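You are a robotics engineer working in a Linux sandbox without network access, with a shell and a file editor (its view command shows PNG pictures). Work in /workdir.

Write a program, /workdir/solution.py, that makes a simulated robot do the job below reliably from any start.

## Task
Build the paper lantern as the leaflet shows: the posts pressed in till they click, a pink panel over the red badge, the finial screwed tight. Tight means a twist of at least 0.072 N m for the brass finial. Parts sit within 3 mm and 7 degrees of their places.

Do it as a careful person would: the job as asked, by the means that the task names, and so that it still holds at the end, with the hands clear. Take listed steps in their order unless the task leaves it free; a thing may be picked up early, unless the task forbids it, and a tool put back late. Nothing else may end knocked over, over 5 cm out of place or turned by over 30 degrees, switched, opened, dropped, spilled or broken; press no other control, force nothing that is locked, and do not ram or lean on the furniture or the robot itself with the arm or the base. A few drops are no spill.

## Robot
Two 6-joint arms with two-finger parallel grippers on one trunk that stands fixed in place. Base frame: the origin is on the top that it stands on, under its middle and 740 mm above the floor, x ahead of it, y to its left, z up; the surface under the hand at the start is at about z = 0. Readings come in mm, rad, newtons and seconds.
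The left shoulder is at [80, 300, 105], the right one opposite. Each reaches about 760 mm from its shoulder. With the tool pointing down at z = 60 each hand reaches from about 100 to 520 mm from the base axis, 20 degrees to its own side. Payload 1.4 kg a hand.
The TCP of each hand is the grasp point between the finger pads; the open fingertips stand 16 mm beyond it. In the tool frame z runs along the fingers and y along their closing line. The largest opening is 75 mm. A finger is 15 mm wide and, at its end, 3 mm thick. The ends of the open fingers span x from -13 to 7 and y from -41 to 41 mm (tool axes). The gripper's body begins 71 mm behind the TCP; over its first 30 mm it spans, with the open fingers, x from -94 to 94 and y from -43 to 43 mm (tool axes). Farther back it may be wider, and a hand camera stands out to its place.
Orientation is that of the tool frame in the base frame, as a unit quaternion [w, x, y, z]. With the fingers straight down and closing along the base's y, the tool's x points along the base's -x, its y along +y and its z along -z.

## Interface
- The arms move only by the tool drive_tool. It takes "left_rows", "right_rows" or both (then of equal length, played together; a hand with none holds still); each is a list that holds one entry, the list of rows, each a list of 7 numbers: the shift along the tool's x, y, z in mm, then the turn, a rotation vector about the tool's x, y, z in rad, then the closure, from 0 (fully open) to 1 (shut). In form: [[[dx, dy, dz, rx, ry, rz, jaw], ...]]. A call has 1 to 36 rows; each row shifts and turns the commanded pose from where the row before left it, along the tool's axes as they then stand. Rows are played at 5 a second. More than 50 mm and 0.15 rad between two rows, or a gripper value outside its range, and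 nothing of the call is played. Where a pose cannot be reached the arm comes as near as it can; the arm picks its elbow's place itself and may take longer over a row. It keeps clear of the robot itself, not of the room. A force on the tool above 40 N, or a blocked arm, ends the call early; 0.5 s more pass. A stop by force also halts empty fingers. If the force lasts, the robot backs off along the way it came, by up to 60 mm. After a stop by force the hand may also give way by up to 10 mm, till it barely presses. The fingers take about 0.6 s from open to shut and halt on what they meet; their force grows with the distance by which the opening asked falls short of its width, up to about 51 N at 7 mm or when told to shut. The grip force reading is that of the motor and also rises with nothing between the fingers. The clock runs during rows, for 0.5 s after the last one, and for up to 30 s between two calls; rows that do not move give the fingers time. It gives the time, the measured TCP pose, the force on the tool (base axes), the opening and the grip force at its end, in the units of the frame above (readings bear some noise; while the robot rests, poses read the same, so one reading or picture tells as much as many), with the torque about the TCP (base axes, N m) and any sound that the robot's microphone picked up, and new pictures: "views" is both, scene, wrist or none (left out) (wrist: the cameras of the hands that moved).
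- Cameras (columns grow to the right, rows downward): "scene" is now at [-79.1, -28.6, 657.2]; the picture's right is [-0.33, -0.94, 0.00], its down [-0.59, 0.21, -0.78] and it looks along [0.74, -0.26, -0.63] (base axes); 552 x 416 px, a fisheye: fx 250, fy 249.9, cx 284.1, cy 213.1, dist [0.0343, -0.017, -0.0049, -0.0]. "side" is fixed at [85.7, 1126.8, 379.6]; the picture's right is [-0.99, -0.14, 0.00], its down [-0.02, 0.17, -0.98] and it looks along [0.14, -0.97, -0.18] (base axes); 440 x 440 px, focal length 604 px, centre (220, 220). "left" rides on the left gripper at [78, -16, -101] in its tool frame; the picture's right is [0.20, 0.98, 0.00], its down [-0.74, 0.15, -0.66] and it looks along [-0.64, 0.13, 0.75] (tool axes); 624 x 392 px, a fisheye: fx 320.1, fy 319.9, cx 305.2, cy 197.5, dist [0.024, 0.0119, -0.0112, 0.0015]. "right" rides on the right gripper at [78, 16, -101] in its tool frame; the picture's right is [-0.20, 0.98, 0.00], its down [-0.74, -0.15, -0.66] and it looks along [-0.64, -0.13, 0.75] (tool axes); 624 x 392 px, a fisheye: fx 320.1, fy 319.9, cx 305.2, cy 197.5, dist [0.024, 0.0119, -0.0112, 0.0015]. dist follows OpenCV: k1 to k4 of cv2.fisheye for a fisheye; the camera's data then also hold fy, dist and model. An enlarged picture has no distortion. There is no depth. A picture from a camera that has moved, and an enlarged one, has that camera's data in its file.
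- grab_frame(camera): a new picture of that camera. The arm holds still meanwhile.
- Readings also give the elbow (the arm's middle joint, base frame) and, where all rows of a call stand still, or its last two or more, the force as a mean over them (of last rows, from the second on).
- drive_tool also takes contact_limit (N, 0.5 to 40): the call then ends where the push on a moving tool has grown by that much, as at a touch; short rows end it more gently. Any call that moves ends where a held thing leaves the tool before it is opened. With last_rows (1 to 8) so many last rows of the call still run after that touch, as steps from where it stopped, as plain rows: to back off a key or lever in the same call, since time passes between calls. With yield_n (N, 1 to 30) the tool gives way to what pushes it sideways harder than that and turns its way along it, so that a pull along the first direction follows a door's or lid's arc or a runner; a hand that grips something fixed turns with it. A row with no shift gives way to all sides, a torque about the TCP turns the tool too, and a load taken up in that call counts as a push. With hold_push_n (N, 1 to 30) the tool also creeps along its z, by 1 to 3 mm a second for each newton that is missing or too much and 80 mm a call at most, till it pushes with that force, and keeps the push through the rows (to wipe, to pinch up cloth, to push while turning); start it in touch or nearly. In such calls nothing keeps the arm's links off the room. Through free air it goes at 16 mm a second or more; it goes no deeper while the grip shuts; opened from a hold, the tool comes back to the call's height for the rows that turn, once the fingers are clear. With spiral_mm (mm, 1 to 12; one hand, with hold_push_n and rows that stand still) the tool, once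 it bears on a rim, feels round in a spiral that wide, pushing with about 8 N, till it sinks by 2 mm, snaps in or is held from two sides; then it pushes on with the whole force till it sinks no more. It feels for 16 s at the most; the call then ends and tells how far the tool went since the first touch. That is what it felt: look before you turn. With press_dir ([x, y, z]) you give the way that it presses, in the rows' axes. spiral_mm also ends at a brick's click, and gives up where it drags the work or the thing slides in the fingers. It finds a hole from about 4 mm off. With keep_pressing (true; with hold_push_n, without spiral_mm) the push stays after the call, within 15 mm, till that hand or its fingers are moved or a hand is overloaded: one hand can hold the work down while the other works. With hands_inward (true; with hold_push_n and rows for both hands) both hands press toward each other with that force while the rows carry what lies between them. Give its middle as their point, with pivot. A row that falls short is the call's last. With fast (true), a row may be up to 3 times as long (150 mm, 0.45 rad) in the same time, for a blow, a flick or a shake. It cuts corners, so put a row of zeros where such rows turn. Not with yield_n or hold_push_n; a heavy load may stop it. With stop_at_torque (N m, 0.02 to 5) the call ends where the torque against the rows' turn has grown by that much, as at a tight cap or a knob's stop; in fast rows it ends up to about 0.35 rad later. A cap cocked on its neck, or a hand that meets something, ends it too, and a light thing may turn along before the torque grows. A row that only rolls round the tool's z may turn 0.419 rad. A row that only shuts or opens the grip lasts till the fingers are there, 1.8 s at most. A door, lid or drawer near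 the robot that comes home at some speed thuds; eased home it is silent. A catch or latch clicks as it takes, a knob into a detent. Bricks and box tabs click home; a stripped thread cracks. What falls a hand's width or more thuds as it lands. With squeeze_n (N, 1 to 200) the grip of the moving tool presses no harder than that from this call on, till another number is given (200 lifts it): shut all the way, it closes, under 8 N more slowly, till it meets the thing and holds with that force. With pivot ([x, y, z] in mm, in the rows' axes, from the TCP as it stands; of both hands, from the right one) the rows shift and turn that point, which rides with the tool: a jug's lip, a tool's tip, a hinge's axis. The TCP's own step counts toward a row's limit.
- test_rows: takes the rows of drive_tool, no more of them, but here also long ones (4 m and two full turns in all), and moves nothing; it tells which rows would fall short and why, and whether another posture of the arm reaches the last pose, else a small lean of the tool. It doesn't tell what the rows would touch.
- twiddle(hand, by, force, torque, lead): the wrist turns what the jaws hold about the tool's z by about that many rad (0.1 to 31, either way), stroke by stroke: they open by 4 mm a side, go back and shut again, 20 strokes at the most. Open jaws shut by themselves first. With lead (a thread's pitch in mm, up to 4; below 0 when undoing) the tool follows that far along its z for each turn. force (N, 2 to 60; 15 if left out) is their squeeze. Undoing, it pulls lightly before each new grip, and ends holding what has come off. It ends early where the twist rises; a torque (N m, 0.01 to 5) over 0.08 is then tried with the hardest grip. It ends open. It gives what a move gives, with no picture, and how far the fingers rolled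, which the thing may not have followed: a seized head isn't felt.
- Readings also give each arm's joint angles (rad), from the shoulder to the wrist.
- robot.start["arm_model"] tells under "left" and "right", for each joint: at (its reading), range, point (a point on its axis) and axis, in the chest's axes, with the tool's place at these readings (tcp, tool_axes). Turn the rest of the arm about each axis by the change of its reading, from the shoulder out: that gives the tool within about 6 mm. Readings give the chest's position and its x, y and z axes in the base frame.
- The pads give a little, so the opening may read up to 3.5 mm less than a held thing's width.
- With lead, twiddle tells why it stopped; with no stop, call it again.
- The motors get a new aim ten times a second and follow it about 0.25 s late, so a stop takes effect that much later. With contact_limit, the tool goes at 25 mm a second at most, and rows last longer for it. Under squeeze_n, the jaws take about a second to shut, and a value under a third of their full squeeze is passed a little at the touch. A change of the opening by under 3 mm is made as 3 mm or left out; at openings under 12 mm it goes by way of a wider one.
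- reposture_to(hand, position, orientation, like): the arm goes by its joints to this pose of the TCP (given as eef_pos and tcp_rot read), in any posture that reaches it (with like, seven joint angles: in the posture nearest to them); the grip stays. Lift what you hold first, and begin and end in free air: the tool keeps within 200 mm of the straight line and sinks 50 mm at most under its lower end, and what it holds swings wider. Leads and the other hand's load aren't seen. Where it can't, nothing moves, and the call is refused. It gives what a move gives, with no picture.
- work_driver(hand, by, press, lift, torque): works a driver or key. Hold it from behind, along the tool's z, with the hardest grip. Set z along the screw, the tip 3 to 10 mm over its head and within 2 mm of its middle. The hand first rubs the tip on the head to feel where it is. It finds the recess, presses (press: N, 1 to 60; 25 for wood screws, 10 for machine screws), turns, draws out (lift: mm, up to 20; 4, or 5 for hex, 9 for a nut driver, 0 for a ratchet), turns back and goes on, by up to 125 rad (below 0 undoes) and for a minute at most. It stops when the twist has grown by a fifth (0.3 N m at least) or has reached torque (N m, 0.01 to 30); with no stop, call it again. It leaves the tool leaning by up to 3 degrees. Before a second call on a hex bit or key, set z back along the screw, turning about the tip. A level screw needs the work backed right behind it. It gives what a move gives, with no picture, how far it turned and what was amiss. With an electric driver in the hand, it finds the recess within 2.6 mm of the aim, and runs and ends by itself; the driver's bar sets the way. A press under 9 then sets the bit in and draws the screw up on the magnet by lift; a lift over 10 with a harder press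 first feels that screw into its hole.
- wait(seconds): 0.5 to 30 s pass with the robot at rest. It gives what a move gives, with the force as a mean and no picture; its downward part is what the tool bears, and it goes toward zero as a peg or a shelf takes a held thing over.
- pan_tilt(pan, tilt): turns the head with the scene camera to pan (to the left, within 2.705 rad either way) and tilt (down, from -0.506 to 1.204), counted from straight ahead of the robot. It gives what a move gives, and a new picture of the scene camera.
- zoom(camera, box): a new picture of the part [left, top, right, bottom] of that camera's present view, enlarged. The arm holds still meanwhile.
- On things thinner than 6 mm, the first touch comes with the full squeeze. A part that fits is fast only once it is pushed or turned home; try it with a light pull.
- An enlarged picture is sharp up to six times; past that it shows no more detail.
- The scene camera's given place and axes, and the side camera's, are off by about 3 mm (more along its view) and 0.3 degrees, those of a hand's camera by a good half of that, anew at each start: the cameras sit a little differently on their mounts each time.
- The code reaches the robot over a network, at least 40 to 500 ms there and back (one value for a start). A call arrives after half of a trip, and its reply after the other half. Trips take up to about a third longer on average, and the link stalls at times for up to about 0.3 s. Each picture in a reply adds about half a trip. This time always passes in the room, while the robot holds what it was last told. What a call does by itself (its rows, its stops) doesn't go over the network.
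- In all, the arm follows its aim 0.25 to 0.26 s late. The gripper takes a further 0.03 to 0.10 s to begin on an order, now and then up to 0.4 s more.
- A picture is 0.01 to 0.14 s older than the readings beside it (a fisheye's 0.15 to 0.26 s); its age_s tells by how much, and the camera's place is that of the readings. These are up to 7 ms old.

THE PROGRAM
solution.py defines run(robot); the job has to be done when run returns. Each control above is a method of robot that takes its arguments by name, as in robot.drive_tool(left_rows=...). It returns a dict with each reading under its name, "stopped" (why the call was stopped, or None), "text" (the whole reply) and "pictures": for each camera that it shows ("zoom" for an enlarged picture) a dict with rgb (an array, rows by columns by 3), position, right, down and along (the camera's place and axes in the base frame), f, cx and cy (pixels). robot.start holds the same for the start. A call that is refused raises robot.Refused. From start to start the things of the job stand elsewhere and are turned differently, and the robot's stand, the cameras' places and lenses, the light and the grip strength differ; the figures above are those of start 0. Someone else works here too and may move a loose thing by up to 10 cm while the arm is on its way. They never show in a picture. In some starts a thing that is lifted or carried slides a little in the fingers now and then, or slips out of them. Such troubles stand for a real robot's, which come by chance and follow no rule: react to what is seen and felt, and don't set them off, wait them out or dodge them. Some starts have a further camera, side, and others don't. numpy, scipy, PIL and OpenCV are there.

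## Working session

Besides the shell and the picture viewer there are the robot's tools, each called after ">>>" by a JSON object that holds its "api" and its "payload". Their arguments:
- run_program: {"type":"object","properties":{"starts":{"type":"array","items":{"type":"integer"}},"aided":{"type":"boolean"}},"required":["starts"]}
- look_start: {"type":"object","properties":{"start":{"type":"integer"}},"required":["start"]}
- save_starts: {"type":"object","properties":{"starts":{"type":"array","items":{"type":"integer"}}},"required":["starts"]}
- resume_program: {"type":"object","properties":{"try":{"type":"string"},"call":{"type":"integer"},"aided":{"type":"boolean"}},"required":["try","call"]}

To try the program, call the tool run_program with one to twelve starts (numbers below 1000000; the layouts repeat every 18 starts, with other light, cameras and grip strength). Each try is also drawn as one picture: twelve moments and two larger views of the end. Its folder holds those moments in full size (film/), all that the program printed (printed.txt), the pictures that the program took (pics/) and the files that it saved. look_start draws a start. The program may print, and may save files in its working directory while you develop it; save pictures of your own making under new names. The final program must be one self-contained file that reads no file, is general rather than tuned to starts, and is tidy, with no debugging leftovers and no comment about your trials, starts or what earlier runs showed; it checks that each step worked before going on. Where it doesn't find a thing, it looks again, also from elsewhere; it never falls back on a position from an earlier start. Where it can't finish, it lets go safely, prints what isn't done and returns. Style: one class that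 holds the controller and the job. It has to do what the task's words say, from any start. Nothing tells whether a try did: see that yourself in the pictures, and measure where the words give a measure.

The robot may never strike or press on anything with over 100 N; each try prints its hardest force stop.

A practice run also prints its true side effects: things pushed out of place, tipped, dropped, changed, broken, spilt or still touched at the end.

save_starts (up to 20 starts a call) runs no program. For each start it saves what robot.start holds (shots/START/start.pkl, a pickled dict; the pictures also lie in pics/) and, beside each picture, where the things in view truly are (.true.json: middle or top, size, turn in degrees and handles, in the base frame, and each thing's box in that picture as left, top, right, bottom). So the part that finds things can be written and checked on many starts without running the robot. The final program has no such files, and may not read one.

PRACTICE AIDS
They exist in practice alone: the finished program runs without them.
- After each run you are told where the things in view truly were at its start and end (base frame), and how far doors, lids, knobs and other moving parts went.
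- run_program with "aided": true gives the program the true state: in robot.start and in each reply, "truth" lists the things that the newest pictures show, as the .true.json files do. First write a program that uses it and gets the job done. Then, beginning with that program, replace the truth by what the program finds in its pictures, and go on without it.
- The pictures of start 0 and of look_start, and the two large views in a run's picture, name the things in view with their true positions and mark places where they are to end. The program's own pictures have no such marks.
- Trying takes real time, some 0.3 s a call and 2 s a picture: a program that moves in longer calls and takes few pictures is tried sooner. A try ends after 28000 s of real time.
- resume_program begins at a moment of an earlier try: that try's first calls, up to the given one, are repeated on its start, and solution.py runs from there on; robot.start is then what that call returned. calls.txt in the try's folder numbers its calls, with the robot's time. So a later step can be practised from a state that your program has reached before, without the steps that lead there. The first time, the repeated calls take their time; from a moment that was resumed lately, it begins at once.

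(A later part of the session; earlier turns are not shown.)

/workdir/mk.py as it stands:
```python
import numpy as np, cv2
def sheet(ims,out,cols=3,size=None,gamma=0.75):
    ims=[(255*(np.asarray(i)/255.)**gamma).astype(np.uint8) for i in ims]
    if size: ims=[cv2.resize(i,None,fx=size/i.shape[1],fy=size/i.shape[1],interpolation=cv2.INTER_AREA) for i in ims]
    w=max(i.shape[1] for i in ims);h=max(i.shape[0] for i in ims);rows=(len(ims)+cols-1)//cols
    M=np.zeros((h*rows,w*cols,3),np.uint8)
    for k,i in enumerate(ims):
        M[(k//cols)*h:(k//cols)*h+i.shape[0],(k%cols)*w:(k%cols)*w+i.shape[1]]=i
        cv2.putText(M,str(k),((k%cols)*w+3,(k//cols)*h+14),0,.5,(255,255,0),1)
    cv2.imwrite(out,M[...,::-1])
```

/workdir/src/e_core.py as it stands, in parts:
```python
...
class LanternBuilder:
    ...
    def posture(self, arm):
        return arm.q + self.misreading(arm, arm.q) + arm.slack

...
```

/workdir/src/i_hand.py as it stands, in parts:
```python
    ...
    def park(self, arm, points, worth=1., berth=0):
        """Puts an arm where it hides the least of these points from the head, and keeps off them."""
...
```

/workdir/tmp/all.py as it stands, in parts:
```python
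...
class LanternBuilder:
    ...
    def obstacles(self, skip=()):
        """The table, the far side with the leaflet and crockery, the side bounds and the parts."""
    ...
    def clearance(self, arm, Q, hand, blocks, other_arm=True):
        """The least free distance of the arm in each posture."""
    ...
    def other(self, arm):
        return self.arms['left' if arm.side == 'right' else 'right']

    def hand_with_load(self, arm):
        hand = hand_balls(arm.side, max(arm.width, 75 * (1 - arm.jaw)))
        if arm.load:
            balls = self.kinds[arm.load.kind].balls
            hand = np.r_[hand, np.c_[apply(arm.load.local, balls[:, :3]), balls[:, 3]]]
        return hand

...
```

```bash
cd /workdir && cat src/g_move.py src/h_plan.py src/i_hand.py src/j_place.py
```

```text
    # ------------------------------------------------------------ keeping clear

    def obstacles(self, skip=()):
        """The table, the far side with the leaflet and crockery, the side bounds and the parts."""
        blocks = [block(2000, 2000, -500, 0), block(300, 2000, 0, 145, (832, 0)),
                  (pose((512, 0, 0), (0, 29 * DEG, 0)) @ pose((50, 0, 155)), np.array([50, 2000, 155])),
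                  block(2000, 100, 0, 1500, (0, self.right_bound - 100)),
                  block(50, 50, 0, 110), (pose((0, 0, 100), (0, -12 * DEG, 0)), np.array([35, 35, 700]))]
        if self.left_bound is not None:
            blocks.append(block(1000, 300, 0, 58, (1180, self.left_bound + 300)))
        for name, part in self.parts.items():
            if name not in skip:
                T = self.where(name)
                blocks += [(T @ B, half) for B, half in self.kinds[part.kind].blocks]
        return blocks + self.racks

    def clearance(self, arm, Q, hand, blocks, other_arm=True):
        """The least free distance of the arm in each posture."""
        middles, radii = body_balls(arm.foot.local, Q, hand)
        gaps = [(distance_to_block(middles[:, 2:], *B) - radii[2:]).min(1) for B in blocks]
        own = length(middles[:, 15:, None] - middles[:, None, :6]) - radii[15:, None] - radii[:6]
        gaps.append(own.min((1, 2)) - 10)
        if other_arm:
            other = self.other(arm)
            theirs, sizes = body_balls(other.foot.local, self.posture(other), HAND_BULK)
            between_arms = length(middles[:, :, None] - theirs[0]) - radii[:, None] - sizes
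            gaps.append(between_arms.min((1, 2)) - 25)
        return np.min(gaps, 0)

    def other(self, arm):
        return self.arms['left' if arm.side == 'right' else 'right']

    def hand_with_load(self, arm):
        hand = hand_balls(arm.side, max(arm.width, 75 * (1 - arm.jaw)))
        if arm.load:
            balls = self.kinds[arm.load.kind].balls
            hand = np.r_[hand, np.c_[apply(arm.load.local, balls[:, :3]), balls[:, 3]]]
        return hand

    def room(self, arm, Q):
        return joint_room(Q - arm.offset - arm.sag * weight_torques(np.nan_to_num(Q)))

    def find_way(self, arm, goal):
        """Postures from here to the goal, joined by free straight moves of the joints."""
        ends = np.array([self.posture(arm), goal])
        hand = self.hand_with_load(arm)
        blocks = self.obstacles([arm.load.name] if arm.load else [])
        tight = self.clearance(arm, ends, hand, blocks)
        places = tool_at(arm.foot.local, ends)[:, :3, 3]

        def free(Q):
            away = length(tool_at(arm.foot.local, Q)[:, None, :3, 3] - places)
            need = np.minimum((np.minimum(.7 * tight, tight - 1) + .15 * away).min(1), 22)
            return self.clearance(arm, Q, hand, blocks) > need

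        def distance(a, b):
            return length((a - b) * [450, 400, 300, 200, 170, 100])

        def leg_is_free(a, b):
            return free(np.linspace(a, b, 3 + int(distance(a, b) / 14))).all()

        if leg_is_free(*ends):
            return [goal]
        for spread in (.12, .3, .5):
            share = np.clip(self.random.uniform(-.4, 1.4, (70, 1)), 0, 1)
            lifts = self.random.uniform(0, 1, (70, 1)) * [0, -.4, -.2, 0, 0, 0]
            stops = ends[0] + share * (goal - ends[0]) + lifts + spread * self.random.normal(size=(70, 6))
            stops = np.clip(stops, JOINT_LOW + .06 + arm.offset, JOINT_HIGH - .06 + arm.offset)
            stops = np.r_[ends, stops[free(stops)]]
            cost = distance(stops[:, None], stops) + 60
            cost[0, 1] = cost[1, 0] = np.inf
            proven = set()
            for _ in range(120):
                before, way = dijkstra(cost, indices=1, return_predecessors=True)[1], [0]
                if before[0] < 0:
                    break
                while way[-1] != 1:
                    way.append(before[way[-1]])
                for leg in zip(way, way[1:]):
                    if leg not in proven and not leg_is_free(*stops[list(leg)]):
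                        cost[leg] = cost[leg[::-1]] = np.inf
                        break
                    proven.add(leg)
                else:
                    return list(stops[way[1:]])
        raise Setback(f'no free way for the {arm.side} arm')

    # ------------------------------------------------------------ moving

    def play(self, arm, aims, rest=1, **options):
        """Plays commanded poses, one a row, and then rests for some rows."""
        aims = [arm.aim, *aims]
        aims += aims[-1:] * rest
        for i in range(0, len(aims) - 1, 36):
            batch = aims[i:i + 37]
            rows = [[*map(float, gap(a, b)), float(arm.jaw)] for a, b in zip(batch, batch[1:])]
            reply = self.take(self.robot.drive_tool(**{arm.side + '_rows': [rows]}, **options))
            arm.aim = batch[-1]
            if reply['stopped']:
                arm.aim = tool_at(ARM_FOOT[arm.side], arm.q + arm.trim)
                arm.way = np.zeros(6)
                raise Setback(f'the {arm.side} arm was stopped: {reply["stopped"]}')
        return reply

    def follow(self, arm, Q, rest=1, push=0., **options):
        """Moves through true postures, one a row, leading each joint by its friction and play."""
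        commands, last = [], self.posture(arm)
        for q in Q:
            arm.way = np.where(abs(q - last) > 4e-4, np.sign(q - last), arm.way)
            commands.append(q + (JOINT_LAG + JOINT_PLAY) * arm.way)
            last = q
        commands = np.array(commands) - self.misreading(arm, np.asarray(Q)) + arm.trim + push
        commands = np.clip(commands, JOINT_LOW, JOINT_HIGH)
        aims = []
        for T in tool_at(ARM_FOOT[arm.side], commands):
            last = aims[-1] if aims else arm.aim
            step = gap(last, T)
            count = int(max(length(step[:3]) / 46, length(step[3:]) / .14)) + 1
            aims += [between(last, T, k / count) for k in range(1, count)] + [T]
        reply = self.play(arm, aims, rest, **options)
        arm.missed = Q[-1] - self.posture(arm)
        return reply

    def travel(self, arm, goal):
        """Goes to a true posture by a free way."""
        last, stops = self.posture(arm), self.find_way(arm, goal)
        for stop in stops:
            poses = tool_at(arm.foot.local, np.linspace(last, stop, 11))
            steps = np.array([gap(a, b) for a, b in zip(poses, poses[1:])])
            rows = 3 + int(12 * max(length(steps[:, :3]).max() / 40, length(steps[:, 3:]).max() / .125))
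            share = np.linspace(0, 1, rows + 1)[1:, None]
            share -= np.sin(2 * np.pi * share) / (2 * np.pi) * .25
            arm.trim = arm.trim * .6
            self.follow(arm, last + share * (stop - last), rest=int(stop is stops[-1]))
            last = stop

    def line_to(self, arm, T, step):
        """The true postures along the straight way to a tool pose, a step apart."""
        here = self.where(arm.side)
        away = gap(here, T)
        count = 1 + int(max(length(away[:3]), 120 * length(away[3:])) / step)
        Q = joints_for(arm.foot.local, np.array([between(here, T, (k + 1) / count)
                                                 for k in range(count)]))
        if self.room(arm, Q).min() < -.01:
            raise Setback(f'the {arm.side} arm cannot reach')
        return Q

    def reach(self, arm, T):
        return self.line_to(arm, T, 1e4)[0]

    def glide(self, arm, T, step=8, **options):
        return self.follow(arm, self.line_to(arm, T, step), **options)

    def settle(self, arm, goal, within, point=(0, 0, 0), tries=5):
        """Works the joints' friction off till this point of the tool is where the goal has it."""
        T = tool_at(arm.foot.local, goal)
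        for _ in range(tries):
            here = self.where(arm.side)
            off = length((apply(here, point) - apply(T, point)) * [1, 1, .4])
            if off < within and length(gap(here, T)[3:]) < .012 * within:
                return
            arm.trim = np.clip(arm.trim + .5 * arm.missed, -.04, .04)
            self.follow(arm, [goal])

    def set_jaws(self, arm, opening, **options):
        arm.jaw = 1 - opening / 75
        return self.play(arm, [], rest=2, **options)

    # ------------------------------------------------------------ choosing grips

    def grips(self, kind):
        """Ways to hold an upright part: the tool's pose in its frame, where to let go, a cost."""
        hold, corners = HOLDS[kind], np.concatenate(self.kinds[kind].shape.solids)
        best, least, most = hold.tilts
        grips = []
        for rank, (height, x, z, let_go) in enumerate(hold.spots):
            for tilt in range(least, most + 1, 4):
                G = raised(height) @ tool_turn(0, tilt * DEG) @ pose((-x, 0, -z))
                if apply(inv(G), corners)[:, 2].min() > -63:
                    cost = (best - tilt) * .3 if tilt < best else tilt - best
                    grips += [(turn @ G, let_go, cost + 7 * rank) for turn in turns(hold.sides)]
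        return grips

    def eased(self, arm, T, foot, most):
        """Postures for tool poses, leant outward round a part's foot as little as the wrist needs.

        Also returns by how much they lean.
        """
        outward = spin(2, np.arctan2(*(foot - arm.foot.local[:3, 3])[1::-1]))
        outward[:3, 3] = foot
        leans = np.linspace(0, most, 1 + int(np.ceil(most / (.75 * DEG))))
        Q = joints_for(arm.foot.local, outward @ spin(1, -leans) @ inv(outward) @ T[..., None, :, :])
        best = (np.minimum(self.room(arm, Q), .045) - .02 * leans).argmax(-1)
        return np.take_along_axis(Q, best[..., None, None], -2)[..., 0, :], leans[best]

    def strain(self, arm, Q):
        """A cost for postures near a joint limit or far out, where the arm is softest."""
        room = self.room(arm, Q)
        Q = np.nan_to_num(Q)
        strain = (150 * np.maximum(.12 - room, 0) + 25 * np.maximum(1.3 - Q[..., 2], 0) ** 2
                  + 10 * np.maximum(Q[..., 1], 0) ** 2 + 5 * Q[..., 4] ** 2 + Q[..., 5] ** 2)
        return np.where(room > .03, strain, np.inf)

    def plan(self, part, seat, sides=ARM_FOOT):
        """The best arm, grip and turn of the seat for putting a part on this seat (a world pose)."""
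        hold, seat_turns = HOLDS[part.kind], turns(self.kinds[part.kind].ways)
        G, let_go, cost = (np.array(v) for v in zip(*self.grips(part.kind)))
        T, back = self.where(part.name), raised(-hold.back)
        picks = np.stack([T @ G @ back, T @ G, raised(hold.lift) @ T @ G], 1)
        seats = seat @ seat_turns @ G[:, None]
        loose = seats.copy()
        loose[..., 2, 3] += let_go[:, None]
        heights = [hold.entry + HOVER] + [height for height, _ in hold.leeway[1:-1]]
        options = []
        for side in sides:
            arm = self.arms[side]
            Qa = joints_for(arm.foot.local, picks)
            down, leans = zip(*(self.eased(arm, raised(h) @ seats, seat[:3, 3] + h * UP,
                                           np.interp(h, *zip(*hold.leeway)) * DEG) for h in heights))
            Qb = np.stack([*down, joints_for(arm.foot.local, loose),
                           joints_for(arm.foot.local, loose @ back)], 2)
            strain = self.strain(arm, Qb).max(2) + leans[0] / DEG
            strain[strain > np.sort(strain, 1)[:, 1:2]] = np.inf
            total = (cost + self.strain(arm, Qa).max(1))[:, None] + 1.5 * strain
            options += [(total[g, k], side, g, k, Qa[g], Qb[g, k])
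                        for g, k in zip(*np.nonzero(np.isfinite(total)))]
        blocks = self.obstacles([part.name])
        best = None
        for total, side, g, k, Qa, Qb in sorted(options, key=lambda option: option[0])[:200]:
            if best and total > best.cost:
                break
            arm = self.arms[side]
            free = self.clearance(arm, np.r_[Qa, Qb], hand_balls(side, hold.opening), blocks, False).min()
            total += 3 * max(hold.free + 6 - free, 0)
            if free > hold.free and not (best and best.cost < total):
                best = Record(cost=total, arm=arm, grip=G[g], turn=seat_turns[k], let_go=let_go[g])
        return best
    # ------------------------------------------------------------ places for the arms

    def viewpoints(self, arm, point, near, far, margin):
        """Free postures from which the hand's camera sees the point over its fingers."""
        Q = self.random.uniform([-.7, -.6, .8, .5, -.7, -1.6], [.7, 1.1, 2.4, 1.45, .7, 1.6], (15000, 6))
        Q[:, 0] += np.arctan2(*(point - arm.foot.local[:3, 3])[1::-1])
        C = tool_at(arm.foot.local, Q) @ arm.mount
        seen = np.einsum('nij,ni->nj', C[:, :3, :3], point - C[:, :3, 3])
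        Q = Q[(length(seen) > near) & (length(seen) < far) & (unit(seen) @ unit(np.array([0, -.25, 1])) > .97)
              & (C[:, 2, 3] - point[2] > .65 * length(seen)) & (self.room(arm, Q) > .05)]
        if len(Q):
            Q = Q[self.clearance(arm, Q, self.hand_with_load(arm), self.obstacles()) > margin]
        return Q

    def park(self, arm, points, worth=1., berth=0):
        """Puts an arm where it hides the least of these points from the head, and keeps off them."""
        outward = 1 if arm.side == 'left' else -1
        Q = np.array([self.posture(arm)] + [
            (outward * swing, *rest, 0, 0) for swing in np.arange(-.9, 1.6, .15)
            for rest in ((-.6, 1.9, 1.2), (-.2, 1.6, 1.3), (.15, 1.2, 1.3))])
        free = self.clearance(arm, Q, self.hand_with_load(arm), self.obstacles())
        middles, radii = body_balls(arm.foot.local, Q, HAND_BULK)
        eye, worth = self.head[:3, 3], worth * np.ones(len(points))
        cost = np.array([behind_balls(points - eye, balls - eye, radii + 25) @ worth
                         for balls in middles]) / worth.sum() * 100
        cost += 5 * np.maximum(25 - free, 0) + 1.5 * length(Q - Q[0]) + 3 * (np.arange(len(Q)) > 0)
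        if berth:
            nearest = (length(middles[:, 2:, None] - points) - radii[2:, None]).min((1, 2))
            cost += .5 * np.maximum(berth - nearest, 0)
        if cost.argmin():
            self.travel(arm, Q[cost.argmin()])

    def make_way(self, arm, *names):
        """Parks the other arm clear of this one's work between the named parts."""
        places = np.array([self.middle(name) for name in names])
        path = np.linspace(places[0], places[-1], 5)
        self.park(self.other(arm), np.concatenate([path + (60 * a, 60 * b, z) for a, b in CORNERS
                                                   for z in (0, 150)]), berth=200)

    def look(self, camera, names, radius=0):
        """Takes a picture and measures the named parts in it; tells for each if it is there."""
        picture = self.snap(camera, self.middle(names[0]), radius)
        return [self.measure(picture, name) for name in names]

    def calibrate(self, arm, views=4):
        """Learns an arm's errors by looking at the base from several postures."""
        seen = []
        arm.jaw = 0
        for _ in range(2 * views):
            Q = self.viewpoints(arm, self.middle('base'), 190, 330, 25 if seen else 45)
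            if not len(Q):
                continue
            merit = -length(Q - self.posture(arm))
            if seen:
                merit = .3 * merit + length((Q[:, None] - seen) * [2, 1.5, 1.5, 1.5, 1.5, .8]).min(1)
            self.travel(arm, Q[merit.argmax()])
            picture = self.snap(arm.side)
            if self.measure(picture, 'base', least=.62, tries=12):
                seen.append(self.posture(arm))
                self.read_badge(picture)
                for name in self.parts:
                    if name != 'base' and self.parts[name].kind in ('post', 'frame', 'roof', 'light'):
                        self.measure(picture, name, least=.7, tries=1)
            if len(seen) == views:
                arm.calibrated = True
                return
        raise Setback(f'the {arm.side} camera does not find the base')

    # ------------------------------------------------------------ picking and placing

    def pick(self, part, arm, grip):
        hold = HOLDS[part.kind]
        back = raised(-hold.back)
        arm.jaw = 1 - hold.opening / 75
        self.travel(arm, self.reach(arm, self.where(part.name) @ grip @ back))
        self.doubt(part, [1, 1, .3, .005, .005, .01], pose(part.local[:3, 3]))
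        if not self.look(arm.side, [part.name])[0]:
            raise Setback(f'the {part.name} is not where it was')
        self.settle(arm, self.reach(arm, self.where(part.name) @ grip @ back), 4)
        self.glide(arm, self.where(part.name) @ grip)
        self.look(arm.side, [part.name])
        self.settle(arm, self.reach(arm, self.where(part.name) @ grip), 1.3)
        off = gap(grip, inv(self.where(part.name)) @ self.where(arm.side))
        self.set_jaws(arm, 0, squeeze_n=hold.squeeze)
        if abs(arm.width - hold.width) > 4:
            raise Setback(f'the {part.name} is not in the fingers')
        arm.load, part.buried = part, -20
        self.attach(part, arm.side, inv(grip @ nudge(off * [1, 0, 1, 0, 1, 0])),
                    [1.2, .4, 1.2, .015, .04, .015], np.eye(4))
        self.glide(arm, raised(hold.lift) @ self.where(arm.side), step=5)

    def seat_of(self, part):
        return self.where('base') @ part.seat

    def height(self, part):
        return gap(self.seat_of(part), self.where(part.name))[2]

    def over_seat(self, arm, height):
        """The true posture that has the held part at this height over its seat."""
        seat = raised(height) @ self.seat_of(arm.load)
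        q = self.eased(arm, seat @ inv(arm.load.local), seat[:3, 3], 16 * DEG)[0]
        if self.room(arm, q) < -.01:
            raise Setback(f'the {arm.side} arm cannot reach')
        return q

    def lower(self, arm, height, step=3, **options):
        """Moves the held part up or down over its seat."""
        here = self.height(arm.load)
        heights = np.linspace(here, height, 2 + int(abs(height - here) / step))[1:]
        self.follow(arm, [self.over_seat(arm, h) for h in heights], **options)

    def sight_load(self, arm):
        """Measures the held part and the lantern with the hand's and the head's camera."""
        part = arm.load
        built = [p.name for p in self.parts.values() if p.parent == 'base' and p.kind in ('post', 'frame')]
        point = (self.middle(part.name) + self.seat_of(part)[:3, 3]) / 2
        found = False
        for picture in (self.snap(arm.side), self.snap('scene', point, 125)):
            for name in ['base'] + built:
                self.measure(picture, name, tries=2)
            found = self.measure(picture, part.name) or found
        return found

    def bear_down(self, arm, force, rest=2):
        """Bears down on the held part where it belongs."""
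        q = self.over_seat(arm, 0)
        twists = joint_twists(arm.foot.local, q)
        foot = self.seat_of(arm.load)[:3, 3]
        torques = -force * 1e-3 * (twists[:3] + np.cross(twists[3:].T, foot).T)[2]
        self.follow(arm, [q], rest, push=torques / JOINT_STIFFNESS)

    def place(self, part, arm, let_go):
        hold = HOLDS[part.kind]
        self.travel(arm, self.over_seat(arm, hold.entry + HOVER + 3))
        self.heard = ''
        for _ in range(6):
            self.doubt(part, [1, .1, 1, .004, .03, .004])
            self.sight_load(arm)
            self.settle(arm, self.over_seat(arm, hold.entry + 4), hold.within, part.local[:3, 3])
            self.lower(arm, max(hold.entry - 9, 0))
            if self.height(part) < hold.entry - 4:
                break
            self.lower(arm, hold.entry + HOVER)
        else:
            raise Setback(f'the {part.name} does not go in')
        for height in np.linspace(self.height(part), let_go, 2 + int(self.height(part) / 28))[1:]:
            self.lower(arm, height, step=5)
            if self.height(part) > height + 6:
                raise Setback(f'the {part.name} sticks')
        if part.kind == 'post':
            for force in (6, 11, 16, 22, 28, 34):
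                if 'snap' not in self.heard:
                    self.bear_down(arm, force)
            self.bear_down(arm, 0)
        elif hold.press:
            self.bear_down(arm, hold.press)
            self.bear_down(arm, 0)
        self.set_jaws(arm, hold.opening)
        arm.load = None
        self.attach(part, 'base', part.seat, [.7, .7, 2, .01, .01, .015])
        self.glide(arm, self.where(arm.side) @ raised(-hold.back))
        self.look(arm.side, ['base', part.name])
```

```bash
cd /workdir && cat src/k_find.py devlib.py ex4.py ex6.py dev.py
```

```text
    # ------------------------------------------------------------ finding the parts

    def patches(self, picture, kind):
        """The places on the table where a patch of a part's colour and size shows, with a merit."""
        step, look, hides = 3, LOOKS[kind], self.hider(picture['node'], kind)
        grid = np.stack(np.meshgrid(np.arange(0, 600., step), np.arange(-800, 750., step),
                                    look.height), -1)[:, :, 0]
        points = apply(inv(self.where(picture['node'])), grid)
        mask = tinted(picture, project(picture, points), look.tints) & (points[..., 2] > 0)
        mask[mask] = ~hides(points[mask])
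        near, wide = (cv2.GaussianBlur(mask.astype(np.float32), (0, 0), look.radius * k / step)
                      for k in (.6, 1.4))
        merit = near - .7 * wide
        peaks = (merit == cv2.dilate(merit, np.ones((15, 15)))) & (merit > .05) & (grid[..., 0] < 535)
        if self.left_bound is not None:
            peaks &= grid[..., 1] < self.left_bound
        return zip(merit[peaks], grid[peaks] * [1, 1, 0])

    def fit_loose(self, picture, kind, place):
        """The best fit of a loose part near this place; its merit counts edges and colour."""
        look, shape = LOOKS[kind], self.kinds[kind].shape
        C, hides = self.where(picture['node']), self.hider(picture['node'], kind)
        view, trials = suited(picture, kind), []
        for stance in look.stances:
            T = inv(C) @ pose(place) @ stance
            axes = adjoint(inv(stance) @ pose(stance[:3, 3]))
            reach = picture['f'] * (6 + .7 * look.radius) / length(T[:3, 3])
            T, merit = slide_onto_edges(view, shape, T, axes[:, :2] @ axes[:, :2].T, hides, reach)
            trials.append((merit, T, axes @ np.diag(look.doubt ** 2) @ axes.T))
        trials.sort(key=lambda trial: -trial[0])
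        fits = [fit_outline(view, shape, T, spread, hides, 1) for _, T, spread in trials[:5]]
        fits = [fit for fit in fits if fit and fit.shown > 50]
        for fit in fits:
            rim, outward = fit.line.pixels[fit.line.rim], fit.line.normal[fit.line.rim]
            inside, outside = (tinted(picture, rim + way * outward, look.tints) for way in (-4, 4))
            colour = (inside.sum() - outside.sum()) / max(len(rim), 1)
            fit.merit += .4 * min(colour, .6) if kind != 'kit' else .15
            fit.share = fit.line.size.sum() / outline(view, shape, fit.T, lambda points: np.zeros(len(points), bool)).size.sum()
            fit.T = C @ fit.T
        return max(fits, key=lambda fit: fit.merit, default=None)

    def confirm(self, picture, kind, place):
        """Fits a loose part near this place, closely; if it is there, it joins the estimate."""
        fit = self.fit_loose(picture, kind, place)
        if not fit or fit.merit < .7:
            return False
        shape = self.kinds[kind].shape
        if picture['node'] == 'scene':
            middle = apply(fit.T, shape.middle)
            picture = self.snap('scene', middle, 1.15 * length(shape.half) + 35)
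            fit = self.fit_loose(picture, kind, place if kind == 'kit' else middle * [1, 1, 0])
        if not fit or fit.merit < .84 or fit.share < .6:
            return False
        T, look = fit.T, LOOKS[kind]
        if kind == 'base' and 'base' in self.nodes:
            T = T @ spin(2, np.round((heading(self.where('base')) - heading(T)) / (np.pi / 2)) * np.pi / 2)
        self.add_part(kind, kind, T, np.r_[8, 8, look.doubt[2:]])
        if not self.measure(picture, kind) or (kind == 'kit' and not self.unpack_kit(picture)):
            self.parts.pop(kind, None)
            return False
        if kind == 'base':
            self.read_badge(picture)
        self.right_bound = min(self.right_bound, T[1, 3] - 120)
        return True

    def unpack_kit(self, picture):
        """Takes the posts and panels of their board as parts, if the panels' colours show."""
        kit, C = self.where('kit'), self.where(picture['node'])
        sorts = []
        for x in RACK_PLACES:
            rim = apply(inv(C) @ kit, [(x + 2, 112 + y, z) for y in (-32, 32) for z in range(92, 114, 3)])
            pink, green = (tinted(picture, project(picture, rim), [tint]).sum() for tint in (PINK, GREEN))
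            sorts.append('pink panel' if pink > green else 'green panel' if green > pink else None)
        if not sorts.count('pink panel') == sorts.count('green panel') == 2:
            return False
        del self.parts['kit']
        self.left_bound = kit[1, 3] + 200
        self.racks = [(kit @ T, half) for T, half in
                      [block(150, 120, 0, 8, (0, 72)), block(142, 14, 0, 24)]
                      + [block(11, 34, 0, 27, (x, 112)) for x in RACK_PLACES]]
        for k, (x, sort) in enumerate(zip(RACK_PLACES, sorts), 1):
            post = self.add_part(f'post {k}', 'post', pose((x, 0, 12)), [.7, .7, .5, .01, .01, .02], 'kit')
            post.buried = 26
            panel = self.add_part(f'{sort} {k}', 'panel', pose((x, 112, 8), (0, 0, -np.pi / 2)),
                                  [.8, 1.5, .5, .01, .04, .02], 'kit')
            panel.buried, panel.sort = 29, sort
        return True

    def read_badge(self, picture):
        """Turns the base's frame so that its badge is on the -y side, once the badge shows."""
        if self.badge_seen:
            return
        base = self.parts['base']
        spots = [(x, -56.5, z) for x in range(-15, 16, 5) for z in (12, 15, 18)]
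        for turn in turns(4):
            T = inv(self.where(picture['node'])) @ base.local @ turn
            facing = inv(T)[1, 3] < -80
            if facing and tinted(picture, project(picture, apply(T, spots)), [RED]).mean() > .4:
                A = adjoint(inv(turn))
                base.local, self.badge_seen = base.local @ turn, True
                self.covariance[base.states] = A @ self.covariance[base.states]
                self.covariance[:, base.states] = self.covariance[:, base.states] @ A.T
                return

    def search_pictures(self, pictures, kinds):
        """Looks for the kinds in the pictures. Returns the missing ones and doubtful places."""
        missing, doubtful = [], []
        for kind in kinds:
            found = sorted(((merit, k, place) for k, picture in enumerate(pictures)
                            for merit, place in self.patches(self.recall(picture), kind)),
                           key=lambda patch: -patch[0])
            if not any(self.confirm(self.recall(pictures[k]), kind, place) for _, k, place in found[:5]):
                missing.append(kind)
                doubtful += [(place, LOOKS[kind].radius + 50) for _, _, place in found[:1]]
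        return missing, doubtful

    def find(self, kinds, near=None):
        """Looks for loose parts over the table, round after round with the arms elsewhere."""
        table = np.array([(x, y, 20.) for x in range(70, 520, 30) for y in range(-690, 620, 30)])
        worth = np.ones(len(table)) if near is None else .02 + (length(table - near) < 150)
        for round_ in range(7):
            if self.left_bound is not None:
                worth *= table[:, 1] < self.left_bound
            for arm in self.arms.values():
                self.park(arm, table, worth)
            shown = ~self.hider('scene', None)(apply(inv(self.where('scene')), table))
            pictures = []
            for y in (-500, -180, 150, 450):
                tile = shown & (abs(table[:, 1] - y) < 180)
                if worth[tile].sum() > .1 * worth[shown].sum():
                    pictures.append(self.snap('scene', np.array([290., y, 30]), 270))
                    worth[tile] *= .15
            kinds, doubtful = self.search_pictures(pictures, kinds)
            if kinds and round_ > 1 and 'base' in self.parts:
                spot = table[np.argmax(worth + worth.max() * self.random.uniform(0, .3, len(worth)))]
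                worth[length(table - spot) < 120] *= .15
                kinds = self.search_pictures(self.peer_at(spot), kinds)[0]
            if not kinds:
                return
            worth /= worth.mean()
            for place, radius in doubtful:
                worth += 3 * (length(table - place) < radius)
        raise Setback('cannot find the ' + ', the '.join(kinds))

    def peer_at(self, point):
        """Pictures of a place from the hand that is nearer to it."""
        arm = self.arms['left' if point[1] > 0 else 'right']
        Q = self.viewpoints(arm, point, 200, 400, 50)
        if arm.load or not len(Q):
            return []
        arm.jaw = 0
        self.travel(arm, Q[length(Q - self.posture(arm)).argmin()])
        return [self.snap(arm.side)]

    def survey(self):
        """Lifts the hands over whatever may stand on the table, and finds the parts."""
        self.racks = [block(200, 2000, 0, 142, (350, 0))]
        for arm in self.arms.values():
            self.follow(arm, self.posture(arm) - np.linspace(0, .3, 5)[1:, None] * [0, 1, 0, 0, 0, 0], 0)
        self.find(list(LOOKS))
import pickle,glob,json,time,traceback,os
np.set_printoptions(precision=2,suppress=True,linewidth=200)
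NAMES={'lantern base':'base','lantern panel':'panel','battery tea light':'light','top frame':'frame','lantern roof':'roof','lantern post':'post','brass finial':'finial'}
LOGF=open('log.txt','w')
def say(*a):print(*a,file=LOGF,flush=True)
def vals(a):return ' '.join('%.1f'%v for v in a)
def g6(d):return vals(d[:3])+' | '+vals(d[3:]/DEG)
class Proxy:
    def __init__(s,robot,calls=0):s.r=robot;s.start=robot.start;s.Refused=robot.Refused;s.calls=calls;s.log=[];s.clock=0;s.truth=[];s.pics=0
    def __getattr__(s,n):
        f=getattr(s.r,n)
        def g(**k):
            r=f(**k);s.calls+=1;s.clock=r.get('clock',s.clock);s.last=r;s.pics+=len(r.get('pictures',{}))
            if r.get('truth'):s.truth=r['truth']
            s.log.append((s.calls,n,k,{a:b for a,b in r.items() if a not in('pictures','truth')}))
            extra=[l for l in r['text'].split('\n') if any(w in l.lower() for w in('sound','heard','stop','click','thud','crack','short','microph'))]
            if extra:say('   #%d'%s.calls,n,extra)
            return r
        return g
class Dev(LanternBuilder):
    def tag(s):return '#%d t%.0f'%(s.robot.calls,s.robot.clock)
    def measure(s,picture,name,*a,**k):
        before=s.relation(picture['node'],name)[0];global LASTFIT;LASTFIT=None;t0=time.process_time()
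        r=super().measure(picture,name,*a,**k);f=LASTFIT
        if f:
            say('  ',s.tag(),'see',picture['node'],name,r,'sc %.2f sh %d su %.0f'%(f.score,f.shown,f.surprise),'d',g6(gap(before,s.relation(picture['node'],name)[0])),'cpu %.2f'%(time.process_time()-t0))
            if 'draw' not in picture:picture['draw']=(255*(picture['rgb']/255.)**.7).astype(np.uint8)
            for u in f.line.pixels[::2]:cv2.circle(picture['draw'],tuple(np.round(u).astype(int)),0,(0,255,0) if r else (255,0,0),-1)
            cv2.imwrite('fit_%03d.jpg'%s.robot.calls,picture['draw'][...,::-1],[1,92])
        return r
    def follow(s,arm,Q,*a,**k):
        r=super().follow(arm,Q,*a,**k)
        say('  ',s.tag(),arm.side[0],'move',len(Q),'at',vals(s.where(arm.side)[:3,3]),'qerr',vals((s.posture(arm)-Q[-1])*1e3),'way',arm.way.astype(int),'trim',vals(arm.trim*1e3),'off',vals(s.where(arm.side)[:3,3]-tool_at(arm.foot.local,Q[-1])[:3,3]),'F',vals(arm.force),'w',arm.width)
        return r
    def lower(s,arm,*a,**k):
        super().lower(arm,*a,**k);s.note('   lower',a,'rel',g6(gap(s.seat_of(arm.load),s.where(arm.load.name))))
    def sight_load(s,arm):
        r=super().sight_load(arm);s.note('   sighted',r,'rel',g6(gap(s.seat_of(arm.load),s.where(arm.load.name))));s.versus(arm.load.name);return r
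    def note(s,*a):say(s.tag(),*a)
    def versus(s,name):
        k=s.parts[name].kind;m=s.middle(name);c=[t for t in s.robot.truth if NAMES.get(t['name'])==k]
        if c:
            t=min(c,key=lambda t:length(t['centre']-m));say('   truth',name,t['centre'],t['yaw'],t['tilt'],'est',vals(m),'%.1f %.1f'%(heading(s.where(name))/DEG,lean(s.where(name))/DEG))
    def checkpoint(s,tag):
        r=s.robot;s.robot=None;pickle.dump((r.calls,s.__dict__),open('ck_%s.pkl'%tag,'wb'));s.robot=r;s.note('checkpoint',tag,'call',r.calls)
    def fit_loose(s,picture,kind,place):
        f=super().fit_loose(picture,kind,place)
        s.note('   loose',kind,picture['node'],'f%d'%picture['f'],vals(place),f and 'merit %.2f score %.2f share %.2f at %s lean %.0f'%(f.merit,f.score,f.share,vals(f.T[:3,3]),lean(f.T)/DEG));return f
_fo=fit_outline
def fit_outline(*a,**k):
    global LASTFIT
    LASTFIT=_fo(*a,**k);return LASTFIT
def begin(robot,ck=None):
    if not ck:return Dev(Proxy(robot))
    calls,d=pickle.load(open(ck,'rb'));b=Dev.__new__(Dev);b.__dict__.update(d);b.robot=Proxy(robot,calls);b.kinds=make_kinds();return b
def guarded(b,f):
    t0=time.time()
    try:f(b)
    except Exception:say(traceback.format_exc());print(traceback.format_exc()[-400:])
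    pickle.dump(b.robot.log,open('log.pkl','wb'));b.checkpoint('end');print('calls',b.robot.calls,'pics',b.robot.pics,'clock',b.robot.clock,'real %.0f'%(time.time()-t0))
SEATS=[('light',raised(14))]+[('post',pose((43*a,43*c,16))) for a,c in CORNERS]+[('pink',pose((0,-43,26))),('pink',pose((0,43,26))),('green',pose((43,0,26),(0,0,np.pi/2))),('green',pose((-43,0,26),(0,0,np.pi/2))),('frame',raised(138)),('roof',raised(141))]
def sort_of(n):return {'panel 1':'pink','panel 2':'pink','panel 3':'green','panel 4':'green'}.get(n,n.split()[0])
def step(b):
    sort=b.todo[0][0];opts=[]
    for i,(s,S) in enumerate(b.todo):
        for part in b.parts.values():
            if s==sort==sort_of(part.name) and part.seat is None:
                p=b.plan(part,b.where('base')@S)
                if p:opts.append((p.cost,i,part,p))
        if sort=='post':break
    _,i,part,p=min(opts,key=lambda o:o[0]);arm=p.arm
    b.park(b.other(arm))
    if not arm.calibrated:b.calibrate(arm);return
    S=b.todo.pop(i)[1];b.note('=== plan',part.name,arm.side,p.cost,'tilt',np.arccos(-p.grip[2,2])/DEG,'z',p.grip[2,3])
    b.pick(part,arm,p.grip);part.seat=S@p.turn
    b.place(part,arm,p.let_go);b.note('placed',part.name,g6(gap(part.seat,part.local)));b.versus(part.name);b.versus('base');b.checkpoint(part.name.replace(' ',''))
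def job(b):
    if not hasattr(b,'todo'):
        b.aided_survey();b.todo=list(SEATS)
        for a in b.arms.values():b.park(a)
        b.look('scene',['base'],100);b.look('scene',['post 2','post 1','post 3','post 4'],130)
    while b.todo:step(b)
def run(robot):guarded(begin(robot),job)
def job(b):
    b.survey()
    print('; '.join('%s %s %.0f/%.0f'%(n,' '.join('%.0f'%v for v in b.middle(n)),(heading(b.where(n)) if n!='finial' else np.arctan2(*b.where(n)[1::-1,2]))/DEG,lean(b.where(n))/DEG) for n in b.parts if n[-1] not in '234'),[n for n in b.parts if 'panel' in n],b.badge_seen)
def run(robot):guarded(begin(robot),job)
import glob,pickle,json,time
open('/workdir/tmp/all.py','w').write(''.join(open(f).read()+'\n' for f in sorted(glob.glob('/workdir/src/[a-y]_*.py'))));exec(compile(open('/workdir/tmp/all.py').read(),'/workdir/tmp/all.py','exec'))
from mk import sheet
np.set_printoptions(precision=2,suppress=True,linewidth=170)
def truth(s):
    th={}
    for f in sorted(glob.glob(f'/workdir/shots/{s}/pics/*.true.json')):
        for t in json.load(open(f))['things']: th[(t['name'],tuple(t.get('centre',[])))]=t
    return list(th.values())
def read_pose(r,side):
    w,x,y,z=r[side+'_tcp_rot'];return pose(r[side+'_eef_pos'],Rotation.from_quat([x,y,z,w]).as_rotvec())
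def nothing(p):return np.zeros(len(p),bool)
def draw(pic,items,scale=1,gamma=.7):
    im=cv2.resize((255*(pic['rgb']/255.)**gamma).astype(np.uint8),None,fx=scale,fy=scale,interpolation=cv2.INTER_CUBIC)
    for it in items:
        line=it if not isinstance(it,tuple) else outline(pic,it[0],it[1],nothing,2000)
        for u in line.pixels: cv2.circle(im,tuple(np.round((u+.5)*scale-.5).astype(int)),1 if scale>1 else 0,(0,255,0),-1)
    return im
```

```bash
cd /workdir && ls runs runs/012_start24 runs/012_start23 | head -80; cat runs/012_start24/log.txt | cut -c1-220 | tail -30; cat runs/012_start23/log.txt | cut -c1-200 | head -90
```

```text
runs:
002_start0
003_start0
004_start0
005_start1
006_start1
007_start1
007_start3
007_start6
008_start1
009_start0
010_start0
011_start18
011_start19
011_start21
011_start22
011_start23
011_start24
011_start26
011_start27
011_start28
011_start33
012_start23
012_start24
012_start35

runs/012_start23:
calls.txt
ck_end.pkl
film
film.png
fit_009.jpg
fit_010.jpg
fit_011.jpg
fit_012.jpg
fit_014.jpg
fit_038.jpg
log.pkl
log.txt
pics
printed.txt
solution.py

runs/012_start24:
calls.txt
ck_end.pkl
film
film.png
log.pkl
log.txt
pics
printed.txt
solution.py
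   #1 t2 l move 4 at 383.9 294.4 203.9 qerr 0.0 4.8 -15.3 14.4 0.0 -0.9 way [ 0 -1  0  0  0  0] trim 0.0 0.0 0.0 0.0 0.0 0.0 off -0.5 -0.0 2.2 F -0.2 -0.1 0.0 w 74.9
   #2 t3 r move 4 at 380.3 -295.6 214.3 qerr -2.4 3.0 -3.0 3.9 -2.5 -4.7 way [ 0 -1  0  0  0  0] trim 0.0 0.0 0.0 0.0 0.0 0.0 off -0.2 -0.6 -0.2 F -2.6 1.5 -6.6 w 74.9
Traceback (most recent call last):
  File "solution.py", line 1489, in guarded
    try:f(b)
        ~^^^
  File "solution.py", line 1495, in job
    b.survey()
    ~~~~~~~~^^
  File "solution.py", line 1429, in survey
    self.find(list(LOOKS))
    ~~~~~~~~~^^^^^^^^^^^^^
  File "solution.py", line 1394, in find
    self.park(arm, table, worth)
    ~~~~~~~~~^^^^^^^^^^^^^^^^^^^
  File "solution.py", line 1137, in park
    self.travel(arm, Q[cost.argmin()])
    ~~~~~~~~~~~^^^^^^^^^^^^^^^^^^^^^^^
  File "solution.py", line 994, in travel
    last, stops = self.posture(arm), self.find_way(arm, goal)
                                     ~~~~~~~~~~~~~^^^^^^^^^^^
  File "solution.py", line 954, in find_way
    raise Setback(f'no free way for the {arm.side} arm')
<run_path>.Setback: no free way for the left arm

#2 t3 checkpoint end call 2
   #1 t2 l move 4 at 179.1 613.4 216.1 qerr -1.7 8.1 5.4 -4.6 -8.1 -2.8 way [ 0 -1  0  0  0  0] trim 0.0 0.0 0.0 0.0 0.0 0.0 off -0.1 1.2 -3.6 F 2.3 2.1 -0.6 w 75.1
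   #2 t4 r move 4 at 377.6 -295.6 213.5 qerr 0.0 -9.7 20.1 -14.5 -0.0 -0.1 way [ 0 -1  0  0  0  0] trim 0.0 0.0 0.0 0.0 0.0 0.0 off -0.6 -0.0 -2.0 F 1.8 0.9 0.2 w 75.1
#8 t9    loose base scene f728 318.0 253.0 0.0 merit 1.08 score 0.86 share 1.00 at 319.1 253.3 0.1 lean 0
#9 t9    loose base scene f1673 319.1 253.3 0.0 merit 0.98 score 0.80 share 1.00 at 319.2 253.4 0.2 lean 0
   #9 t9 see scene base True sc 0.88 sh 1675 su 1 d -2.0 -0.9 3.1 | 0.2 0.1 0.1 cpu 0.04
#9 t9    loose kit scene f728 423.0 517.0 0.0 merit 0.85 score 0.75 share 0.75 at 347.6 397.3 0.1 lean 0
#10 t9    loose kit scene f728 423.0 517.0 0.0 merit 0.88 score 0.76 share 0.75 at 347.6 397.2 0.1 lean 0
   #10 t9 see scene kit True sc 0.76 sh 2043 su 0 d -0.2 -0.1 0.3 | 0.1 -0.0 0.0 cpu 0.20
#10 t9    loose frame scene f516 159.0 -14.0 0.0 merit 1.05 score 0.83 share 1.00 at 173.1 -23.3 6.7 lean 5
#11 t9    loose frame scene f1162 170.6 -23.3 0.0 merit 1.06 score 0.84 share 1.00 at 173.7 -21.4 6.6 lean 5
   #11 t9 see scene frame True sc 0.84 sh 2051 su 0 d -0.0 -0.1 -0.3 | -0.1 0.0 -0.0 cpu 0.12
#11 t9    loose roof scene f516 339.0 1.0 0.0 merit 1.05 score 0.82 share 1.00 at 352.5 2.9 1.9 lean 1
#12 t9    loose roof scene f1353 352.3 2.7 0.0 merit 1.11 score 0.87 share 1.00 at 348.8 3.3 6.2 lean 0
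   #12 t9 see scene roof True sc 0.87 sh 1740 su 0 d -0.1 0.2 0.3 | 0.0 0.0 0.0 cpu 0.08
#12 t9    loose light scene f516 459.0 -176.0 0.0 merit 1.04 score 0.84 share 1.00 at 463.4 -174.9 5.6 lean 19
#14 t23    loose light scene f1707 463.5 -182.4 0.0 merit 1.00 score 0.81 share 1.00 at 463.8 -173.6 4.9 lean 21
   #14 t23 see scene light True sc 0.82 sh 343 su 0 d 0.4 0.7 -0.7 | -0.2 0.3 -0.1 cpu 0.17
#14 t23    loose finial scene f516 492.0 -119.0 0.0 merit 0.88 score 0.64 share 1.00 at 497.0 -106.0 16.0 lean 90
#15 t23    loose finial scene f1716 496.9 -121.0 0.0 merit 0.82 score 0.58 share 1.00 at 496.3 -105.8 15.8 lean 88
#15 t23    loose finial scene f658 495.0 -113.0 0.0 merit 0.86 score 0.62 share 1.00 at 496.6 -106.3 16.1 lean 90
#16 t23    loose finial scene f1716 492.8 -120.8 0.0 merit 0.83 score 0.59 share 1.00 at 496.4 -105.8 15.9 lean 88
#16 t23    loose finial scene f728 219.0 388.0 0.0 merit 0.48 score 0.45 share 0.84 at 220.0 394.7 15.6 lean 90
#16 t23    loose finial scene f728 261.0 379.0 0.0 merit 0.35 score 0.29 share 0.61 at 245.3 397.8 15.8 lean 90
#16 t23    loose finial scene f658 216.0 385.0 0.0 merit 0.49 score 0.45 share 0.89 at 219.2 387.6 16.2 lean 90
#21 t32    loose finial scene f541 495.0 -119.0 0.0 merit 0.89 score 0.65 share 1.00 at 495.9 -106.2 16.3 lean 90
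#23 t34    loose finial scene f1718 495.9 -121.2 0.0 merit 0.78 score 0.54 share 1.00 at 496.8 -105.8 15.9 lean 88
#23 t34    loose finial scene f643 492.0 -116.0 0.0 merit 0.86 score 0.62 share 1.00 at 496.0 -106.1 16.3 lean 90
#24 t34    loose finial scene f1718 496.0 -121.1 0.0 merit 0.78 score 0.54 share 1.00 at 496.9 -105.8 15.8 lean 88
#24 t34    loose finial scene f541 279.0 379.0 0.0 merit 0.30 score 0.28 share 1.00 at 300.7 388.4 16.1 lean 90
#24 t34    loose finial scene f541 414.0 382.0 0.0 merit 0.33 score 0.29 share 1.00 at 440.7 391.1 15.8 lean 90
#24 t34    loose finial scene f541 219.0 382.0 0.0 merit 0.39 score 0.37 share 0.79 at 219.9 392.0 15.8 lean 90
#28 t41    loose finial scene f550 495.0 -119.0 0.0 merit 0.90 score 0.66 share 1.00 at 497.2 -105.5 15.7 lean 90
#30 t44    loose finial scene f1721 497.3 -120.5 0.0 merit 0.83 score 0.59 share 1.00 at 496.8 -105.7 15.9 lean 88
#30 t44    loose finial scene f640 495.0 -119.0 0.0 merit 0.87 score 0.63 share 0.99 at 496.9 -106.1 15.8 lean 90
#31 t44    loose finial scene f1718 496.8 -121.1 0.0 merit 0.80 score 0.56 share 1.00 at 496.8 -105.7 15.9 lean 88
#31 t44    loose finial scene f550 288.0 379.0 0.0 merit 0.33 score 0.31 share 0.96 at 295.2 392.9 4.2 lean 0
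#31 t44    loose finial scene f774 216.0 385.0 0.0 merit 0.38 score 0.32 share 0.86 at 218.4 390.2 16.7 lean 90
#31 t44    loose finial scene f550 216.0 388.0 0.0 merit 0.42 score 0.30 share 0.92 at 226.8 382.0 16.4 lean 90
#34 t49    loose finial scene f532 492.0 -119.0 0.0 merit 0.89 score 0.65 share 1.00 at 497.0 -106.1 16.0 lean 90
#36 t52    loose finial scene f1707 496.9 -121.1 0.0 merit 0.82 score 0.58 share 1.00 at 496.6 -105.7 15.8 lean 88
#37 t52    loose finial scene f615 495.0 -119.0 0.0 merit 0.88 score 0.64 share 1.00 at 496.8 -105.3 15.8 lean 90
#38 t52    loose finial scene f1707 496.9 -120.3 0.0 merit 0.85 score 0.61 share 1.00 at 496.8 -105.6 15.9 lean 88
   #38 t52 see scene finial True sc 0.60 sh 216 su 0 d 0.1 -0.1 0.0 | -0.3 -0.6 0.0 cpu 0.14
#38 t52 checkpoint end call 38
```

View /workdir/start0/pics/000_scene.png

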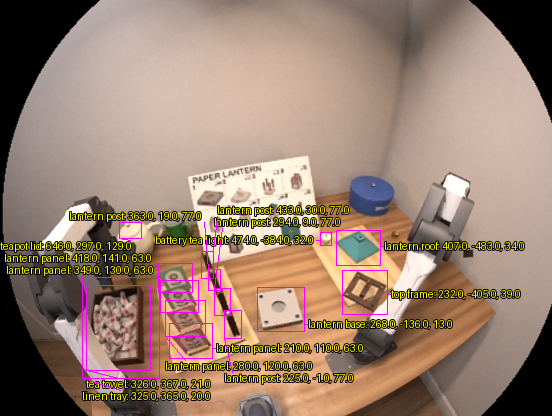

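```bash
cd /workdir && export OMP_NUM_THREADS=1 OPENBLAS_NUM_THREADS=1 && cat > tmp/d1.py <<'E'
exec(open('/workdir/dev.py').read())
def load(f):
    calls,d=pickle.load(open(f,'rb'));b=LanternBuilder.__new__(LanternBuilder);b.__dict__.update(d);return b
for s in (24,35):
    b=load(f'/workdir/runs/012_start{s}/ck_end.pkl')
    arm=b.arms['left']
    table = np.array([(x, y, 20.) for x in range(70, 520, 30) for y in range(-690, 620, 30)])
    def travel(arm,q):
        print('goal',q,'from',b.posture(arm),'other',b.posture(b.other(arm)))
        Q=np.linspace(b.posture(arm),q,12)
        print(b.clearance(arm,Q,b.hand_with_load(arm),b.obstacles()))
        for B in b.obstacles():print(b.clearance(arm,Q,b.hand_with_load(arm),[B],False).round())
    b.travel=travel
    b.park(arm,table,np.ones(len(table)))
E
python tmp/d1.py
```

```text
goal [1.5  0.15 1.2  1.3  0.   0.  ] from [-0.01  0.14  1.35  1.36  0.01 -0.01] other [ 0.01  0.16  1.29  1.42 -0.01  0.01]
[-7.22 -7.22 -7.22 -7.22 -7.22 -7.22 -7.22 -7.22 -7.22 -7.22 -7.22 -7.22]
[-7. -7. -7. -7. -7. -7. -7. -7. -7. -7. -7. -7.]
[-7. -7. -7. -7. -7. -7. -7. -7. -7. -7. -7. -7.]
[-7. -7. -7. -7. -7. -7. -7. -7. -7. -7. -7. -7.]
[-7. -7. -7. -7. -7. -7. -7. -7. -7. -7. -7. -7.]
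[-7. -7. -7. -7. -7. -7. -7. -7. -7. -7. -7. -7.]
[-7. -7. -7. -7. -7. -7. -7. -7. -7. -7. -7. -7.]
[-7. -7. -7. -7. -7. -7. -7. -7. -7. -7. -7. -7.]
goal [1.5  0.15 1.2  1.3  0.   0.  ] from [-0.01  0.14  1.3   1.42  0.01 -0.01] other [ 0.01  0.15  1.28  1.42 -0.01  0.01]
[-7.22 -7.22 -7.22 -7.22 -7.22 -7.22 -7.22 -7.22 -7.22 -7.22 -7.22 -7.22]
[-7. -7. -7. -7. -7. -7. -7. -7. -7. -7. -7. -7.]
[-7. -7. -7. -7. -7. -7. -7. -7. -7. -7. -7. -7.]
[-7. -7. -7. -7. -7. -7. -7. -7. -7. -7. -7. -7.]
[-7. -7. -7. -7. -7. -7. -7. -7. -7. -7. -7. -7.]
[-7. -7. -7. -7. -7. -7. -7. -7. -7. -7. -7. -7.]
[-7. -7. -7. -7. -7. -7. -7. -7. -7. -7. -7. -7.]
[-7. -7. -7. -7. -7. -7. -7. -7. -7. -7. -7. -7.]
```

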